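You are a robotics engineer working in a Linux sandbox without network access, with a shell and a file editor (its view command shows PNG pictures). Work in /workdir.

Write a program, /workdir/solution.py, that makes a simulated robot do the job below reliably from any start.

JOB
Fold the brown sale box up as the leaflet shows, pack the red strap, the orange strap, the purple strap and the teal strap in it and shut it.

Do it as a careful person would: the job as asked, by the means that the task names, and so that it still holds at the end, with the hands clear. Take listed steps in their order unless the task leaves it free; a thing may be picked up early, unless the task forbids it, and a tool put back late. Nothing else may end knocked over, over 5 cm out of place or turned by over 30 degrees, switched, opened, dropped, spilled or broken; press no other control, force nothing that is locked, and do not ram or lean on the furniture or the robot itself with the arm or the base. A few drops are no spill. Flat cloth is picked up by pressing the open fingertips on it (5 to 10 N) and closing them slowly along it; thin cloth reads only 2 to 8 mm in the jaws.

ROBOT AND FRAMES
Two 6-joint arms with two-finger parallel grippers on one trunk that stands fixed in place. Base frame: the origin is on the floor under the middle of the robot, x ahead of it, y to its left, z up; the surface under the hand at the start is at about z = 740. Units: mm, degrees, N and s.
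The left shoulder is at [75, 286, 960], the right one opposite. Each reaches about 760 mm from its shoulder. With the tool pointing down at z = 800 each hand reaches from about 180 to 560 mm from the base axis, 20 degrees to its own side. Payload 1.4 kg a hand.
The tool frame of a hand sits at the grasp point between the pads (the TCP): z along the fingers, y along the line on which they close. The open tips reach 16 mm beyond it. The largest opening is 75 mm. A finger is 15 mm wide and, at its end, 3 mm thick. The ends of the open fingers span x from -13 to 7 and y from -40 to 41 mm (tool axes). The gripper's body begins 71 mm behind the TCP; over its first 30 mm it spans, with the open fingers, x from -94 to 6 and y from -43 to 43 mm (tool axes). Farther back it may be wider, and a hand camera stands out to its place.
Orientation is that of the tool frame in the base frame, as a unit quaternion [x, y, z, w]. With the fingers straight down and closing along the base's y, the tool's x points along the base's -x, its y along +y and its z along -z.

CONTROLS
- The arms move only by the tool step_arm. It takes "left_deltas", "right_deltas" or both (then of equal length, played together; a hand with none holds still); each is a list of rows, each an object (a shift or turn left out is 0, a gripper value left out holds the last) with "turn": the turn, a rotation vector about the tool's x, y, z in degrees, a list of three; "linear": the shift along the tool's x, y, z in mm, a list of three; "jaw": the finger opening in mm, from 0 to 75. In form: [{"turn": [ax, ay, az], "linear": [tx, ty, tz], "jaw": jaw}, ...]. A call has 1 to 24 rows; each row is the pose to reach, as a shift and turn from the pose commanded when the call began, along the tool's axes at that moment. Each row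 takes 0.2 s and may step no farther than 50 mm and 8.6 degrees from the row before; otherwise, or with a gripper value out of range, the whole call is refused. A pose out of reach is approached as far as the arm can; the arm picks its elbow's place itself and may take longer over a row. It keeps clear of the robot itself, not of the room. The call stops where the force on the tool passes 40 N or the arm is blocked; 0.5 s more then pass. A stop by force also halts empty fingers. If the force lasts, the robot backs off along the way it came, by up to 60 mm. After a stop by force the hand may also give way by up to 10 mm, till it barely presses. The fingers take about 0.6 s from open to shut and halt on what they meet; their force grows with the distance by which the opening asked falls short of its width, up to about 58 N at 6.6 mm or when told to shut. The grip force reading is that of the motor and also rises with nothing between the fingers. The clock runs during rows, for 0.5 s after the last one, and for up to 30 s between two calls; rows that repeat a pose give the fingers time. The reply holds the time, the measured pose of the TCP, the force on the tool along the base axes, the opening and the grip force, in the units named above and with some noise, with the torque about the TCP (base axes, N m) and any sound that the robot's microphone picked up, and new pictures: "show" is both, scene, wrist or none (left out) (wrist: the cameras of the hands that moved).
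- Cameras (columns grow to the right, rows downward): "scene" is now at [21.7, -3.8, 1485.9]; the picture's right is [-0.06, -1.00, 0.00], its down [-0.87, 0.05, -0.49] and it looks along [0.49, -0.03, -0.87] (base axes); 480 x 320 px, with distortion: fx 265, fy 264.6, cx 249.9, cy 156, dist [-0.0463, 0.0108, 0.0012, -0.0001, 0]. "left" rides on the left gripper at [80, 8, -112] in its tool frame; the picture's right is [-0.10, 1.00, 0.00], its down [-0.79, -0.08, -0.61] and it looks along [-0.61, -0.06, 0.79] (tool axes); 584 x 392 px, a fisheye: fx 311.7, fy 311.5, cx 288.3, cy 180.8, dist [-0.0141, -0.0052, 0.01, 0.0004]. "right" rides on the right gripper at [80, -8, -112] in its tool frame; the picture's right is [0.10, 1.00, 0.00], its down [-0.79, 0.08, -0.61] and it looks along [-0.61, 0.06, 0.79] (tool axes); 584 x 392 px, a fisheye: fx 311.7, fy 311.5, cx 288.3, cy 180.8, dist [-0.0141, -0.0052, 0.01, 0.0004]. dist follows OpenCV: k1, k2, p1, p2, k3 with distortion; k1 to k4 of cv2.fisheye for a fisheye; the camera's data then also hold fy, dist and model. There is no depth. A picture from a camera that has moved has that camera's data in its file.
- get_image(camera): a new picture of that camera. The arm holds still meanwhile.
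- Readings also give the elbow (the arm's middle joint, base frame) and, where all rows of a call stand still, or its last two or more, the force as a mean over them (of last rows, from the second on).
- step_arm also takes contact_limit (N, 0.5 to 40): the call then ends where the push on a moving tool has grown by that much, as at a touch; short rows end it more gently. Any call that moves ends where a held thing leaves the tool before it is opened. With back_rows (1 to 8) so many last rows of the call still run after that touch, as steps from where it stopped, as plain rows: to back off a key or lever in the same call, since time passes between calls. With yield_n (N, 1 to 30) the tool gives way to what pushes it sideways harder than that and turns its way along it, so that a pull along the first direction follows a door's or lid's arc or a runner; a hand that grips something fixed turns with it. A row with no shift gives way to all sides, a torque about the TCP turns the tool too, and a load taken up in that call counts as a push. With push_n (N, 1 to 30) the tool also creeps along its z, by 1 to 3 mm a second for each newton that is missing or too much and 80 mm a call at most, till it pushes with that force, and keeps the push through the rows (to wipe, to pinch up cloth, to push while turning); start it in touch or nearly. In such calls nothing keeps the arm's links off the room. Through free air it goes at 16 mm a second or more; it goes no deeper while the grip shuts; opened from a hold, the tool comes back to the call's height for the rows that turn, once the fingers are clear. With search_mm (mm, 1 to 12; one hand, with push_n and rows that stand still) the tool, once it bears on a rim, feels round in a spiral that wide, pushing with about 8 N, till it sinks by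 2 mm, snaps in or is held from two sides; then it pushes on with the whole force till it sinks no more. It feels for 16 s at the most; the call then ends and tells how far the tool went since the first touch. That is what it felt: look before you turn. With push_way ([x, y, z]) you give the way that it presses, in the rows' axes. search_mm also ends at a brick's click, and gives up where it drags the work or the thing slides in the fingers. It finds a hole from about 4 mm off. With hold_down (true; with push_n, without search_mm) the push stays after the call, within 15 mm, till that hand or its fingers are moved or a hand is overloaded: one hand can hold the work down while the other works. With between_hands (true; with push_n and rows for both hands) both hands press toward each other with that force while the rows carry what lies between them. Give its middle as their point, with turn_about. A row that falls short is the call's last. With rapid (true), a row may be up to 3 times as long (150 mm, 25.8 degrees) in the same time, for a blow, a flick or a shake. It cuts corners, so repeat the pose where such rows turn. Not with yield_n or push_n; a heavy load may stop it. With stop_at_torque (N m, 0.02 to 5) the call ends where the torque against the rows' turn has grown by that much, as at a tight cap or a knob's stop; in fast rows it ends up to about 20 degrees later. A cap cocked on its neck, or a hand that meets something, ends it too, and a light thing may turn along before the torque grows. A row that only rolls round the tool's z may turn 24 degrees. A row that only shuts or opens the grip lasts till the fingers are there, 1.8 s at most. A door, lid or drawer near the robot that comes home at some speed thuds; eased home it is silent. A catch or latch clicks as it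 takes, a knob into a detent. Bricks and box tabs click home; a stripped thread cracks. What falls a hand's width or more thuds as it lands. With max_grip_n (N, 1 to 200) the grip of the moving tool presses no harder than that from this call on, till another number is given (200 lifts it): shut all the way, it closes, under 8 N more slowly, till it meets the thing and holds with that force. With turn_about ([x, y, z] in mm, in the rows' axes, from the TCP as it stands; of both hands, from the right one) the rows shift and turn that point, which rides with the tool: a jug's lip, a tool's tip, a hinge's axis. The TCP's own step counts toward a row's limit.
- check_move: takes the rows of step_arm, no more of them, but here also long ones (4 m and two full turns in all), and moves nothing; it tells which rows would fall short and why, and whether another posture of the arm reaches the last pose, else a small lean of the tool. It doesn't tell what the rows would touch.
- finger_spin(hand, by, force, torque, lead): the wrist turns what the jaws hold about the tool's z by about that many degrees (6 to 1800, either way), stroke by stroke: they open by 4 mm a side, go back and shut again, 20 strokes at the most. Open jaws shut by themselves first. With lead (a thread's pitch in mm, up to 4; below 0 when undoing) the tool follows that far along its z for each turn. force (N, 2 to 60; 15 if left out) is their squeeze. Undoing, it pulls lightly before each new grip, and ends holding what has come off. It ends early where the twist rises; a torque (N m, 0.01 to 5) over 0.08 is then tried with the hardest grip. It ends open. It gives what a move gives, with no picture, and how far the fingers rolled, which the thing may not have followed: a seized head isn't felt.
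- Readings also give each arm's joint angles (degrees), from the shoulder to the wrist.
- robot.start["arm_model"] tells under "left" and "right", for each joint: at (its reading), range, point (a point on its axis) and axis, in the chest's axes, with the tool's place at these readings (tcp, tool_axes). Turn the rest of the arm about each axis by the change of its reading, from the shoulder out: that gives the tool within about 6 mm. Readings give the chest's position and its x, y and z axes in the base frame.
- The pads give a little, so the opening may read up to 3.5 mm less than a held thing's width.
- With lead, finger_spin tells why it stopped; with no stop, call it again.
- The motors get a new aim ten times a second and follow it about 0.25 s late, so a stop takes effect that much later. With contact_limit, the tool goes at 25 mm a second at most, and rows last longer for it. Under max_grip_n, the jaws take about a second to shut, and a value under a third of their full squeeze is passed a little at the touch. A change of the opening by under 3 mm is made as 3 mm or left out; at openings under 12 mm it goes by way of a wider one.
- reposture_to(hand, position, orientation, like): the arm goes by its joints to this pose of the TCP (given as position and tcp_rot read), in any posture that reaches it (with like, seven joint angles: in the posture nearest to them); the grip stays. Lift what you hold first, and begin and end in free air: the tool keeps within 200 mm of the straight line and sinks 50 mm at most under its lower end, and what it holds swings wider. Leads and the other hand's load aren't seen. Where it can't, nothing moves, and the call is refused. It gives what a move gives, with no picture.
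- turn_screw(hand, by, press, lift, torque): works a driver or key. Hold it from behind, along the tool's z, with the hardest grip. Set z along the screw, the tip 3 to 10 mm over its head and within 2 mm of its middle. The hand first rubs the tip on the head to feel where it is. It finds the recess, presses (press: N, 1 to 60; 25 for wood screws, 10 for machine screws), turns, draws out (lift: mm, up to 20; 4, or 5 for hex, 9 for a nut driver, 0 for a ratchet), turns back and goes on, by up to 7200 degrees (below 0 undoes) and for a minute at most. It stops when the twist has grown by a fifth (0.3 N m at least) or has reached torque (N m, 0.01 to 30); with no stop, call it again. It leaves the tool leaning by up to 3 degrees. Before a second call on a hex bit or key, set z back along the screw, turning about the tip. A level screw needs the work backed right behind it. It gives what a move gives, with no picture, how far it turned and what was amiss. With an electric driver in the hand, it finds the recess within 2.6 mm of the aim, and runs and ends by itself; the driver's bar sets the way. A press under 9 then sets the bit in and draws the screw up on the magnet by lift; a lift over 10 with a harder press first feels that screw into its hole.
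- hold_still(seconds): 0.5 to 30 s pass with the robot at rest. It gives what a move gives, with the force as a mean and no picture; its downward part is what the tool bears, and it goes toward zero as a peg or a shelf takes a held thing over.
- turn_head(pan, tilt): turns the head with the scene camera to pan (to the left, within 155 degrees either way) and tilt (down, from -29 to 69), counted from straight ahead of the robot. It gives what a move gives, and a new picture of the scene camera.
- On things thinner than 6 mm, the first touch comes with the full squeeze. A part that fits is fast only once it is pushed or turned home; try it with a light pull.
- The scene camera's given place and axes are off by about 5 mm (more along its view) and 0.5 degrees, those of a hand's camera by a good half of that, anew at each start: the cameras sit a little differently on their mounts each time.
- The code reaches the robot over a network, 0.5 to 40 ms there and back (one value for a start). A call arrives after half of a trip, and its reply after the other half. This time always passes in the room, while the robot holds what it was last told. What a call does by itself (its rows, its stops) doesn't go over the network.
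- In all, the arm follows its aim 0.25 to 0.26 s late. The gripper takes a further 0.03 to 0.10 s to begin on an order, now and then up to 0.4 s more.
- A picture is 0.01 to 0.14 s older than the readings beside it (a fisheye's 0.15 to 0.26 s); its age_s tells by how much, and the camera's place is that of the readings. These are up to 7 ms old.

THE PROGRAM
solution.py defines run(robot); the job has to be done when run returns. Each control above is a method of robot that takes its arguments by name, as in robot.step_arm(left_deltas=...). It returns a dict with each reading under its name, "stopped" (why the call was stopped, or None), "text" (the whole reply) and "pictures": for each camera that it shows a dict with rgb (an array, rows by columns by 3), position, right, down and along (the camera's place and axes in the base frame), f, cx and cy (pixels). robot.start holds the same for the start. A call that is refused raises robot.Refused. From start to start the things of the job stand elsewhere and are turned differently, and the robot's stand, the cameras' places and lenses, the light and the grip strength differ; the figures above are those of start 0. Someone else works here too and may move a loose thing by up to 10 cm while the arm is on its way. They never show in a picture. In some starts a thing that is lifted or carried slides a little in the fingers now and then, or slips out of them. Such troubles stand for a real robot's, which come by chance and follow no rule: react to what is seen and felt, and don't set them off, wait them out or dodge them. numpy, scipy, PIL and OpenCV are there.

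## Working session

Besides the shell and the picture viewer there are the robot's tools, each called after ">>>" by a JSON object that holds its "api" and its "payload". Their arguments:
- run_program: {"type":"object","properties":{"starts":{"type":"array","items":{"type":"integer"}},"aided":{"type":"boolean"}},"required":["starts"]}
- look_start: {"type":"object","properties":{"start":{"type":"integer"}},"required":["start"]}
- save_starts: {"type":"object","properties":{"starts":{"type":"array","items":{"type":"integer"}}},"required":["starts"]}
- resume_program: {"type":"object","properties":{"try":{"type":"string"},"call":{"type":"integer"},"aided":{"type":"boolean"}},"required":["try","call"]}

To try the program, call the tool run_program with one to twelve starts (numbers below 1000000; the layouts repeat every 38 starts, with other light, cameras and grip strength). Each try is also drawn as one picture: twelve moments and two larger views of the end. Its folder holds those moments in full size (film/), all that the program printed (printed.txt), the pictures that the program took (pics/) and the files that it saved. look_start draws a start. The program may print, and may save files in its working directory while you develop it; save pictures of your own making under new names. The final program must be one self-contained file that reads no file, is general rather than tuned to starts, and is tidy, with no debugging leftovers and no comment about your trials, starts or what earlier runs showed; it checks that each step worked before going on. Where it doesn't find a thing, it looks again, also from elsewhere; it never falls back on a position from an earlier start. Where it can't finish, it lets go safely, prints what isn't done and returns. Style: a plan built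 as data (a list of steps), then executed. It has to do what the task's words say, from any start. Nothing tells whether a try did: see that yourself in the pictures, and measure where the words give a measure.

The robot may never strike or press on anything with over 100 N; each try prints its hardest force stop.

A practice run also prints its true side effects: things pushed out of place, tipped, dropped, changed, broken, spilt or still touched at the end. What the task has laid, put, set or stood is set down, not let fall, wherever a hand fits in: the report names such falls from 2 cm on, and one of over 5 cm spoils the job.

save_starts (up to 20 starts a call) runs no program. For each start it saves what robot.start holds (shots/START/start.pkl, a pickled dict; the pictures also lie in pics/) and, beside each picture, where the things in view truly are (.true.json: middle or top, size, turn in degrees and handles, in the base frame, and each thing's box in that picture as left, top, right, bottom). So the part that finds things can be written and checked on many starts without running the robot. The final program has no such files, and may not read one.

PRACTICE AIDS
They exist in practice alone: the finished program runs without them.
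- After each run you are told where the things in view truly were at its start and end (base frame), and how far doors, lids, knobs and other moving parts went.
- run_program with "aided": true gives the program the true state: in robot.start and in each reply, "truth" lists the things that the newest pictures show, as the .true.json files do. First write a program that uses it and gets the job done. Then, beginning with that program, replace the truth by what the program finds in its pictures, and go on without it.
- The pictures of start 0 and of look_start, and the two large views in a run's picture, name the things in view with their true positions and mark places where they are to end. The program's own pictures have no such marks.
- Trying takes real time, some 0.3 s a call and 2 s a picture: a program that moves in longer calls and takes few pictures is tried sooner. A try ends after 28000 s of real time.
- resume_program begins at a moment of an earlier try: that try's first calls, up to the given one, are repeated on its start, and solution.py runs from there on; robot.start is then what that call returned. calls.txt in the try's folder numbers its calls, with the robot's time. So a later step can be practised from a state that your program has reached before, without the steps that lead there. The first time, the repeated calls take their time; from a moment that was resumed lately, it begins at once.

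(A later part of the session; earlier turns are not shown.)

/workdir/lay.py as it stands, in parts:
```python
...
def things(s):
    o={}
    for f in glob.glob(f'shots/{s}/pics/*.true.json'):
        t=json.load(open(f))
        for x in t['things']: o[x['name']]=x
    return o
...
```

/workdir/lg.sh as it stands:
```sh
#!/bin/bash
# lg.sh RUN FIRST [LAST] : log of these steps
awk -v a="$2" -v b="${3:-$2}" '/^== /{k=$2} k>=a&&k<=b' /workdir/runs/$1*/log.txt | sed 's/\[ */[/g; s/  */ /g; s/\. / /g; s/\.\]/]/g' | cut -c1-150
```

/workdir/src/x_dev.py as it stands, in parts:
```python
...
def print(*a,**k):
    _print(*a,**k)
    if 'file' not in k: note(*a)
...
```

```bash
cd /workdir && for s in 35 17 10; do echo "#### $s"; ./lg.sh 112_start$s 21 | head -40; done; cat src/d_view.py | head -120
```

```text
#### 35
== 21 shut the lid | call 490 t1023 
 v72 r 0.93 box [401.9 -119.7 1.8] err [-0.1 4.3 0.8] 
 496 r d[-2.3 -2.1 -3.1] F[-3 0 22] w75 g0 
 500 l d[0.5 5 -4.4] F[1 2 2] w62 g1 W- 50 L 24
 501 l d[-2.5 5.3 -7.2] F[-7 5 -0] w62 g2 W- 82 L 27
 502 l d[-0.6 11.5 -9.7] F[-4 6 -1] w62 g1 W- 87 L 38
 503 l d[-0.7 15 -11.5] F[-5 5 -0] w62 g1 L 48
 504 l d[-0.3 18.1 -13.1] F[-5 6 0] w62 g1 L 56
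 505 l d[-0.4 19.2 -12.5] F[-5 6 1] w62 g2 W- 89 L 64
 506 l d[0.8 1 -2 ] F[-6 6 -1] w62 g0 W- 87 L 62
 507 l d[2.2 2.6 11.5] F[-4 7 3] w62 g0 L 71 FL 96
Trouble in "shut the lid": the flap does not go in
 v73 s 1.00/1.00 box [403.6 -119 1.6] err [-0.4 6 1.6] B 93(38) L 73(75) 
 v74 r 0.94 box [402.7 -117.1 1.9] err [-1.3 7.9 1.9] | off: B 92(38)
 519 r d[-26.9 -29.9 -46.1] F[1 -0 -0] w75 g0 box+0+5+0° 
Trouble in "shut the lid": the hand does not bear on the box by the rim
 v75 s 0.99 box [403.9 -113.2 2.7] err [-0.1 5.8 1.7] | off: B 92(38)
 v76 r 0.76 box [402.5 -110.6 3.1] err [-1.5 8.4 2.1] | off: B 92(38)
 527 r d[-2.7 -0.9 -0.5] F[-0 -0 1] w75 g0 box+0+3+0° FL 91
 530 r d[-2.3 -7.8 -8 ] F[-4 -2 18] w75 g0 box+0+3+0° FL 90
 532 l d[0.6 3.9 7.4] F[-3 5 4] w62 g0 box+0+3+0° L 73
 534 r d[-1.3 -1.3 1.9] F[-3 3 -1] w75 g0 box+3+0+0° L 75 FL 92
 536 l d[2.3 -10.4 25.8] F[0 1 16] w62 g0 box+7-12+0° 
 537 l d[-6.7 -0.5 -6.9] F[-0 1 -4] w62 g0 box+6-12+0° B 90 FL 90
 v77 s 0.91/1.00 box [409.8 -125.2 2.9] err [-0.2 5.8 1.9] B 92(90) L 75(75) 
Trouble in "shut the lid": the lid has sprung open
 v78 s 1.00 box [410 -125.3 3 ] err [-0 5.7 2 ] 
 v79 r 0.96 box [410.2 -125.4 2.5] err [0.2 5.6 1.5] 
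 546 r d[0.3 -1.3 -1.9] F[1 0 2] w75 g0 box+0+3+0° FL 91
 549 r d[-28.6 -28.1 -48.3] F[1 -2 1] w75 g0 box+0+3+0° B 89 FL 90
Trouble in "shut the lid": the hand does not bear on the box by the rim
FAILED 21 shut the lid
#### 17
== 21 shut the lid | call 458 t960 
 v68 l 0.78 box [410.4 81.4 -0.2] err [-3.6 -0.6 -0.2] | off: T 90(84) I 90(96)
 464 l d[-0.3 -3.1 -2.8] F[1 1 20] w75 g0 
 468 r d[2.2 5.6 -2.9] F[1 2 2] w62 g0 L 24
 469 r d[-0.5 2.7 -4.8] F[-6 4 -0] w63 g2 W- 83 L 27
 470 r d[1.1 9.3 -7.6] F[-3 3 1] w62 g1 W- 88 L 39
 471 r d[1.1 12.3 -11 ] F[-4 5 1] w62 g2 L 48
 472 r d[1.6 15.1 -11 ] F[-5 6 2] w63 g2 W- 90 L 56
 473 r d[1.3 16.2 -10.3] F[-5 6 0] w63 g2 L 63
 474 r d[-1.7 0.4 -0.7] F[-7 5 -1] w62 g0 W- 87 L 61
 475 r d[-0.7 1.4 10.5] F[-4 6 4] w62 g0 L 71 FL 96
Trouble in "shut the lid": the flap does not go in
 v69 s 0.99/0.99 box [413.1 78.5 -0.2] err [-2.9 -2.5 -1.2] B 94(37) L 71(74) | off: T 90(84) I 90(95)
 v70 l 0.89 box [411.8 74.1 -0.8] err [-4.2 -6.9 -1.8] | off: T 90(84) I 90(95) B 94(37)
 486 l d[-2.7 -0.2 -1.7] F[1 0 1] w75 g0 L 69
 489 l d[-1.9 -2.7 -3.3] F[1 1 19] w75 g0 T 85
 491 r d[0.5 -0.9 10.6] F[-4 5 3] w63 g0 T 89 I 90 L 71 FL 106
 492 r d[0.3 0.5 19.2] F[-3 6 8] w63 g0 T 90 I 89
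Trouble in "shut the lid": the flap does not go in
 v71 s 0.85/0.99 box [414.4 80.2 -0.1] err [-2.6 -1.8 -2.1] B 83(37) L 67(65) 
 v72 l 0.68 box [413.6 80.4 0.7] err [-3.4 -1.6 -1.3] | off: B 82(37)
 504 l d[-1.6 -2 -3.2] F[1 0 20] w75 g0 
 506 r d[-0.9 -1.1 12.3] F[-5 5 5] w63 g0 L 72 FL 99
 507 r d[-0.9 -1.1 21.5] F[-4 6 8] w63 g0 FL 100
Trouble in "shut the lid": the flap does not go in
 v73 s 0.89/1.00 box [415.4 80.8 0.1] err [-3.6 -1.2 -1.9] B 83(37) L 69(66) 
 v74 l 0.73 box [414.9 80.8 1.2] err [-4.1 -1.2 -0.8] | off: B 83(37)
 519 l d[-3 -2.2 -3.2] F[1 0 20] w75 g0 
 521 r d[0.1 -2.5 4.8] F[-2 3 2] w62 g0 L 76 FL 102
 522 r d[-0.2 -2.8 5 ] F[-3 2 2] w63 g0 L 81
 523 l d[-0.8 -0.2 -0.5] F[-2 1 -2] w75 g0 FL 94
 525 r d[-6.7 2.8 -7.4] F[-1 -0 8] w63 g0 L 92 FL 91
 v75 s 0.99/0.99 box [414.7 80.5 1.2] err [-4.3 -1.5 -0.8] B 89(37) L 90(92) 
#### 10
== 21 shut the lid | call 553 t1154 
 v80 l 0.90 box [415.7 19.2 -1.5] err [-8.3 -11.8 -1.5] 
 560 l d[-3 -1.8 -3.7] F[0 -0 20] w75 g0 
 564 r d[0.3 4.5 -3.6] F[-0 2 2] w62 g0 W- 51 L 24 B 88
 565 r d[-0.7 4.1 -5.2] F[-6 3 -1] w62 g1 W- 87 L 26
 566 r d[-0.4 9.2 -8.9] F[-5 5 1] w62 g1 W- 89 L 39
 567 r d[-0.7 13 -11.1] F[-5 4 1] w62 g1 L 47
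 568 r d[-0.8 15.4 -10.7] F[-6 6 1] w62 g2 L 55
 569 r d[-0.9 15.7 -10.2] F[-6 5 2] w62 g2 L 64
 570 r d[-1.2 0.7 -1.1] F[-6 3 -1] w62 g0 W- 87 S- 90 B 91
 571 r d[0.2 2.5 1.2] F[-0 1 2] w62 g0 L 76 FL 105
 572 r d[0.2 2.5 2.3] F[1 1 3] w62 g0 L 81 FL 111
 573 l d[-0.4 0.3 0.5] F[3 -0 -1] w75 g0 FL 98
 575 r d[-6.8 3.3 -6.1] F[1 -0 10] w62 g0 L 92 FL 100
 v81 s 1.00/1.00 box [416 20 -0.6] err [-10 -11 -1.6] B 91(90) L 87(92) 

# Hue, how far it may be off, least saturation and least brightness, once greys are made neutral.
COLOURS = {'card': (35, 8, .2, .15), 'red': (1, 12, .42, .2), 'orange': (21, 7.5, .5, .35),
           'purple': (263, 20, .3, .2), 'teal': (180, 16, .3, .2)}


class Picture:
    """One camera picture with its lens."""

    def __init__(self, data, hand=None):
        self.data, self.rgb, self.hand = data, np.asarray(data['rgb'], np.float32), hand and hand.name
        axes = np.array([data['right'], data['down'], data['along']], float).T
        self.pose = frame(expm(logm(axes)), data['position'])
        self.own = np.zeros(self.rgb.shape[:2], np.uint8)
        if hand:
            self.q, self.jaw, self.on_tool = hand.q, hand.width, inv(hand.reading) @ self.pose
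            finger = vec((7, 0, 16), (7, 3, 16), (-5, 0, 16), (7, 30, -55), (-45, 0, -55), (7, 30, -72), (7, 0, -72))
            body = [(x, y, z) for x in (8, -30) for y in (-60, -30, 0, 30, 60) for z in (-63, -120)]
            for part in [body] + [(finger + Y * self.jaw / 2) * (1, side, 1) for side in (-1, 1)]:
                pixels = self.project(apply(inv(self.on_tool), part)).astype(np.int32)
                cv2.fillConvexPoly(self.own, cv2.convexHull(pixels), 1)
            self.own = cv2.dilate(self.own, np.ones((9, 9)))
        smooth = cv2.GaussianBlur(self.rgb, (0, 0), .7)
        self.light = smooth.mean(2)
        self.brown = (smooth[..., 0] - smooth[..., 2]) / (self.light + 10)
        grey = (np.ptp(smooth, axis=2) < .3 * smooth.max(2)) & (self.light > .3 * np.percentile(self.light, 95))
        self.hsv = cv2.cvtColor(smooth / np.median(smooth[grey], 0), cv2.COLOR_RGB2HSV)

    def mask(self, colour):
        hue, within, saturation, value = COLOURS[colour]
        return np.float32((np.abs(wrap(self.hsv[..., 0] - hue)) < within) & (self.hsv[..., 1] > saturation)
                          & (self.hsv[..., 2] > value))

    def project(self, P):
        """Pixels of points given in the camera's own axes."""
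        c, k = self.data, self.data['dist']
        x, y, z = np.moveaxis(P, -1, 0)
        if c['model'] == 'fisheye':
            r = np.hypot(x, y) + 1e-9
            t = np.arctan2(r, z)
            scale = t * np.polyval([k[3], k[2], k[1], k[0], 1], t * t) / r
            u, v = x * scale, y * scale
        else:
            a, b = x / np.maximum(z, 1), y / np.maximum(z, 1)
            r2 = np.minimum(a * a + b * b, 2.5)
            scale = np.polyval([k[4], k[1], k[0], 1], r2)
            u = a * scale + 2 * k[2] * a * b + k[3] * (r2 + 2 * a * a)
            v = b * scale + k[2] * (r2 + 2 * b * b) + 2 * k[3] * a * b
        return np.stack([c['cx'] + c['f'] * u, c['cy'] + c['fy'] * v], -1)

    def sample(self, layer, uv, outside=np.nan):
        return map_coordinates(layer, [uv[..., 1], uv[..., 0]], order=1, cval=outside)

    def finger_end(self, guess):
        """Pixel of the dark fingertip that stands out upward near the guess, or None."""
        u, v = np.round(guess).astype(int)
        patch = self.rgb[v - 22:v + 34, u - 30:u + 31].mean(2)
        dark, clear = np.percentile(patch[-8:], 10), np.median(patch[:8])
        if clear < 1.5 * dark:
            return None
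        _, labels = cv2.connectedComponents((patch < .65 * dark + .35 * clear).astype(np.uint8))
        finger = labels == labels[-3, patch[-3].argmin()]
        top = np.flatnonzero(finger.any(1))[0]
        if not 4 < top < 44:
            return None
        middle = int(np.flatnonzero(finger[top + 2]).mean())
        if not 8 < middle < 52:
            return None
        end = patch[top - 4:top + 7, middle - 8:middle + 9]
        dark, clear = np.sort(end[-2:].ravel())[:4].mean(), np.median(end[:2])
        cover = np.clip(1.4 * (clear - end) / (clear - dark) - .2, 0, 1)
        row = np.interp(3, np.maximum.accumulate(cover.sum(1)), np.arange(11))
        band = cover[int(row) + 1:int(row) + 4].sum(0)
        if not 9 < band.sum() < 27:
            return None
        return vec(u - 38 + middle + band @ np.arange(17) / band.sum(), v - 26 + top + row)

    def card_edges(self, pixels, normals, reach):
        """Looks along each normal for the step from card to background.  Returns how far off it
        lies, where one was found, and where neither the frame nor a gripper is in the way."""
        far = np.ceil(reach.max(initial=3))
        steps = np.arange(-far - 4, far + 4.1, .5)
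        lines = pixels[:, None] + normals[:, None] * steps[:, None]
        brown, light = self.sample(self.brown, lines), self.sample(self.light, lines)
        drop = brown[:, 4:-12] - brown[:, 12:-4]
        usable = np.isfinite(drop) & (np.abs(steps[8:-8]) <= reach[:, None])
        drop = np.where(usable, drop, -1)
        rows, best = np.arange(len(pixels)), (drop - .002 * np.abs(steps[8:-8])).argmax(1)
        around = rows[:, None], best[:, None] + np.arange(17)
        edge, step = (brown * (light + 10))[around], brown[around][:, :3].mean(1) - brown[around][:, -3:].mean(1)
        inside, outside = edge[:, :3].mean(1), edge[:, -3:].mean(1)
        part = np.clip((edge[:, 2:-2] - outside[:, None]) / (inside - outside + 1e-9)[:, None], 0, 1).sum(1)
        miss = steps[best + 2] + .5 * (part - .5)
        free = self.sample(self.own, pixels, 1) == 0
        found = free & (drop[rows, best] > .2) & (step > .2) & (inside > 1.4 * outside)
        card = np.median(light[rows, best][found]) if found.any() else 100
        middle = len(steps) // 2
        return miss, found, found | free & (light[:, middle - 8:middle + 9].min(1) > .55 * card)

    def edge_strength(self, pixels, normals, bare):
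        """From 0 to 1, how clearly an edge of card shows at each pixel: by colour against the bare
        background, by shade against other card.  NaN where the frame or a gripper is in the way."""
        lines = pixels[:, None] + normals[:, None] * vec(-3.5, -1.5, 1.5, 3.5)[:, None]
        brown, light = self.sample(self.brown, lines), np.log(self.sample(self.light, lines) + 5)
        colour, shade = brown[:, :2] - brown[:, :1:-1], np.abs(light[:, :2] - light[:, :1:-1])
        strength = np.clip(np.where(bare[:, None], colour / .3, shade / .25), 0, 1).mean(1)
        gripper = (self.sample(self.hsv[..., 2], lines) < .45) & (brown < .3)
        hidden = (self.sample(self.own, pixels, 1) > 0) | gripper[:, 0] | gripper[:, -1] & ~bare
        return np.where(hidden, np.nan, strength)
```

```bash
cd /workdir && ./lg.sh 112_start20 0 1 | grep -v '^ v' | head -40; ./lg.sh 112_start24 0 1 | grep -v '^ v' | head -40; ls runs/112_start24/pics | head -40; cat t8.py; cat lay.py
```

```text
== 0 find the box and the straps | call 0 t0 
 strap red s [457.9 347.3] ([448.0, 363.0, 750.0], 0)
 strap orange s [770.3 230.2] ([757.0, 245.0, 750.0], 0)
 strap purple s [394.4 -324.9] ([382.0, -309.0, 750.0], 0)
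 strap teal s [653.5 -208.5] ([638.0, -192.0, 750.0], 0)
== 1 move the straps out of the way | call 23 t41 edge 313.0 end 496.0 work [398 -90 0]
 strap orange l [775.2 246.3] ([757.0, 245.0, 750.0], 0)
 strap orange l [795.6 248.7] ([757.0, 245.0, 750.0], 0)
 strap orange l [773.1 249.7] ([757.0, 245.0, 750.0], 0)
 strap orange l [786.7 244.8] ([757.0, 245.0, 750.0], 0)
Trouble in "move the straps out of the way": the left hand does not reach that far
Trouble in "move the straps out of the way": the left hand does not reach that far
Trouble in "move the straps out of the way": the left hand does not reach that far
Trouble in "move the straps out of the way": the left hand does not reach that far
FAILED 1 move the straps out of the way
== 0 find the box and the straps | call 0 t0 
 strap red s [743 433.3] ([723.0, 442.0, 750.0], 0)
 strap orange s [578.9 449.2] ([560.0, 458.0, 750.0], 0)
 strap purple s [483.6 -211.5] ([464.0, -203.0, 750.0], 0)
 strap teal s [639.3 -383.5] ([616.0, -372.0, 750.0], 0)
== 1 move the straps out of the way | call 23 t41 edge 370.0 end 517.0 work [455 -90 0]
 strap red l None ([723.0, 442.0, 750.0], 0)
 strap red s [748.8 417.7] ([723.0, 442.0, 750.0], 0)
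 strap red l None ([723.0, 442.0, 750.0], 0)
 strap red s [749 417.7] ([723.0, 442.0, 750.0], 0)
 strap red l None ([723.0, 442.0, 750.0], 0)
 strap red s [748.9 417.6] ([723.0, 442.0, 750.0], 0)
 strap red l None ([723.0, 442.0, 750.0], 0)
Trouble in "move the straps out of the way": the red strap is not where it was
 strap red s [749.3 417.5] ([723.0, 442.0, 750.0], 0)
 strap red l None ([723.0, 442.0, 750.0], 0)
 strap red s [749.3 417.5] ([723.0, 442.0, 750.0], 0)
 strap red l None ([723.0, 442.0, 750.0], 0)
 strap red s [748.5 417.9] ([723.0, 442.0, 750.0], 0)
 strap red l None ([723.0, 442.0, 750.0], 0)
 strap red s [749.3 417.5] ([723.0, 442.0, 750.0], 0)
 strap red l None ([723.0, 442.0, 750.0], 0)
Trouble in "move the straps out of the way": the red strap is not where it was
 strap red s [748.3 417.7] ([723.0, 442.0, 750.0], 0)
 strap red l None ([723.0, 442.0, 750.0], 0)
 strap red s [749 417.4] ([723.0, 442.0, 750.0], 0)
 strap red l None ([723.0, 442.0, 750.0], 0)
 strap red s [749 417.4] ([723.0, 442.0, 750.0], 0)
 strap red l None ([723.0, 442.0, 750.0], 0)
 strap red s [749 417.4] ([723.0, 442.0, 750.0], 0)
 strap red l None ([723.0, 442.0, 750.0], 0)
Trouble in "move the straps out of the way": the red strap is not where it was
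 strap red s [749.4 417.4] ([723.0, 442.0, 750.0], 0)
 strap red l None ([723.0, 442.0, 750.0], 0)
 strap red s [749 417.4] ([723.0, 442.0, 750.0], 0)
 strap red l None ([723.0, 442.0, 750.0], 0)
 strap red s [749.4 417.4] ([723.0, 442.0, 750.0], 0)
 strap red l None ([723.0, 442.0, 750.0], 0)
 strap red s [748.3 417.7] ([723.0, 442.0, 750.0], 0)
 strap red l None ([723.0, 442.0, 750.0], 0)
000_left.json
000_left.png
000_right.json
000_right.png
000_scene.json
000_scene.png
001_scene.json
001_scene.png
007_scene.json
007_scene.png
008_scene.json
008_scene.png
009_scene.json
009_scene.png
010_scene.json
010_scene.png
011_scene.json
011_scene.png
013_left.json
013_left.png
016_left.json
016_left.png
019_left.json
019_left.png
023_right.json
023_right.png
025_right.json
025_right.png
028_right.json
028_right.png
032_left.json
032_left.png
035_scene.json
035_scene.png
038_left.json
038_left.png
041_scene.json
041_scene.png
044_left.json
044_left.png
from vw import *
from lay import things
np.set_printoptions(precision=0,suppress=True,linewidth=200)
for s,c in ((20,'orange'),(24,'red'),(31,'orange'),(21,'purple')):
    st=pickle.load(open(f'shots/{s}/start.pkl','rb'))
    class R: start=st
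    job=Job(R); p=vec(*things(s)[c+' strap']['centre'][:2],0); h=job.nearest(p); b=h.outward(p,TABLE)
    print(s,p,[(t,[round(h.room([a],TABLE)) for a in strap_path(p,b,t)]) for t in (24,32,39,46,52,58,64)])
    print('   drag',[(t,round(h.room([Aim(p+20*Z,tool(b+90,b,t),0)],TABLE)),round(h.room([Aim(p+20*Z,tool(b-90,b,t),0)],TABLE))) for t in (39,46,52,58,64,70)])
from lib import *
import glob
import json
def things(s):
    o={}
    for f in glob.glob(f'shots/{s}/pics/*.true.json'):
        t=json.load(open(f))
        for x in t['things']: o[x['name']]=x
    return o
if __name__=='__main__':
    t=json.load(open('shots/4/pics/000_scene.true.json')); print([k for k in t])
    ims=[]
    for s in range(38):
        T=things(s); im=np.full((200,300,3),255,np.uint8)
        px=lambda p:np.round(np.c_[150-np.asarray(p)[...,1].ravel()/4,220-np.asarray(p)[...,0].ravel()/4]).astype(np.int32)
        b=T['brown sale box']; B=frame(rot(Z,b['yaw']),(*b['centre'][:2],0))
        for n in NAMES: cv2.fillPoly(im,[px(apply(B,[(*c,0) for c in PANELS[n][3]]))],(90,140,190) if n!='base' else (40,80,130))
        C=frame(rot(Z,0 if abs(b['yaw'])<90 else 180),(np.clip(b['centre'][0]-50,385,460),b['centre'][1],0))
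        for n in NAMES: cv2.polylines(im,[px(apply(C,[(*c,0) for c in PANELS[n][3]]))],True,(0,160,0))
        for n,c in (('red',(0,0,220)),('orange',(0,140,255)),('purple',(160,0,130)),('teal',(140,140,0))): cv2.circle(im,tuple(map(int,px(T[n+' strap']['centre'])[0])),6,c,-1)
        for n in T:
            if 'blue' in n or 'cable' in n: cv2.circle(im,tuple(map(int,px(T[n]['centre'])[0])),3,(0,0,0),-1)
        cv2.line(im,(0,170),(300,170),(0,0,0)); cv2.rectangle(im,(0,0),(299,199),(128,128,128))
        cv2.putText(im,'%d: %d,%d,%d'%(s,*b['centre'][:2],b['yaw']),(3,192),0,.5,(0,0,0),1); ims.append(im)
    from mont import mont
    mont(ims,6,'v/a.png')
```

```bash
cd /workdir && cat fr.py; python3 - <<'P'
import cv2,numpy as np,json
a=[cv2.imread(p) for p in ('runs/112_start24/pics/001_scene.png','runs/112_start24/pics/032_left.png','runs/112_start23/pics/001_scene.png')]
import glob
l=sorted(glob.glob('runs/112_start20/pics/*left.png')); print(l)
a.append(cv2.imread(l[4]))
a=[cv2.resize(x,(584,392)) for x in a]
cv2.imwrite('tmp.png',np.vstack([np.hstack(a[:2]),np.hstack(a[2:])]))
from lay import things
for s in (0,20,24,5): print({k:(v.get('size'),) for k,v in things(s).items() if 'box' not in k or 'tester' in k})
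P
```

```text
import sys,glob,cv2,numpy as np
# fr.py RUN:FRAME ... : film frames side by side
ims=[cv2.imread(sorted(glob.glob('runs/%s*/film/*'%a.split(':')[0]))[int(a.split(':')[1])]) for a in sys.argv[1:]]
ims+=[ims[0]*0]*(len(ims)%2)
cv2.imwrite('tmp.png',np.vstack([np.hstack(ims[i:i+2]) for i in range(0,len(ims),2)]))
['runs/112_start20/pics/000_left.png', 'runs/112_start20/pics/013_left.png', 'runs/112_start20/pics/016_left.png', 'runs/112_start20/pics/019_left.png', 'runs/112_start20/pics/032_left.png', 'runs/112_start20/pics/037_left.png', 'runs/112_start20/pics/039_left.png', 'runs/112_start20/pics/042_left.png']
{'red strap': ([50.0, 50.0, 20.0],), 'orange strap': ([50.0, 50.0, 20.0],), 'purple strap': ([50.0, 50.0, 20.0],), 'teal strap': ([50.0, 50.0, 20.0],)}
{'red strap': ([50.0, 50.0, 20.0],), 'orange strap': ([50.0, 50.0, 20.0],), 'purple strap': ([50.0, 50.0, 20.0],), 'teal strap': ([50.0, 50.0, 20.0],), 'blue cable': (None,), 'red cable': (None,)}
{'red strap': ([50.0, 50.0, 20.0],), 'orange strap': ([50.0, 50.0, 20.0],), 'purple strap': ([50.0, 50.0, 20.0],), 'teal strap': ([50.0, 50.0, 20.0],)}
{'red strap': ([50.0, 50.0, 20.0],), 'orange strap': ([50.0, 50.0, 20.0],), 'purple strap': ([50.0, 50.0, 20.0],), 'teal strap': ([50.0, 50.0, 20.0],)}
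```

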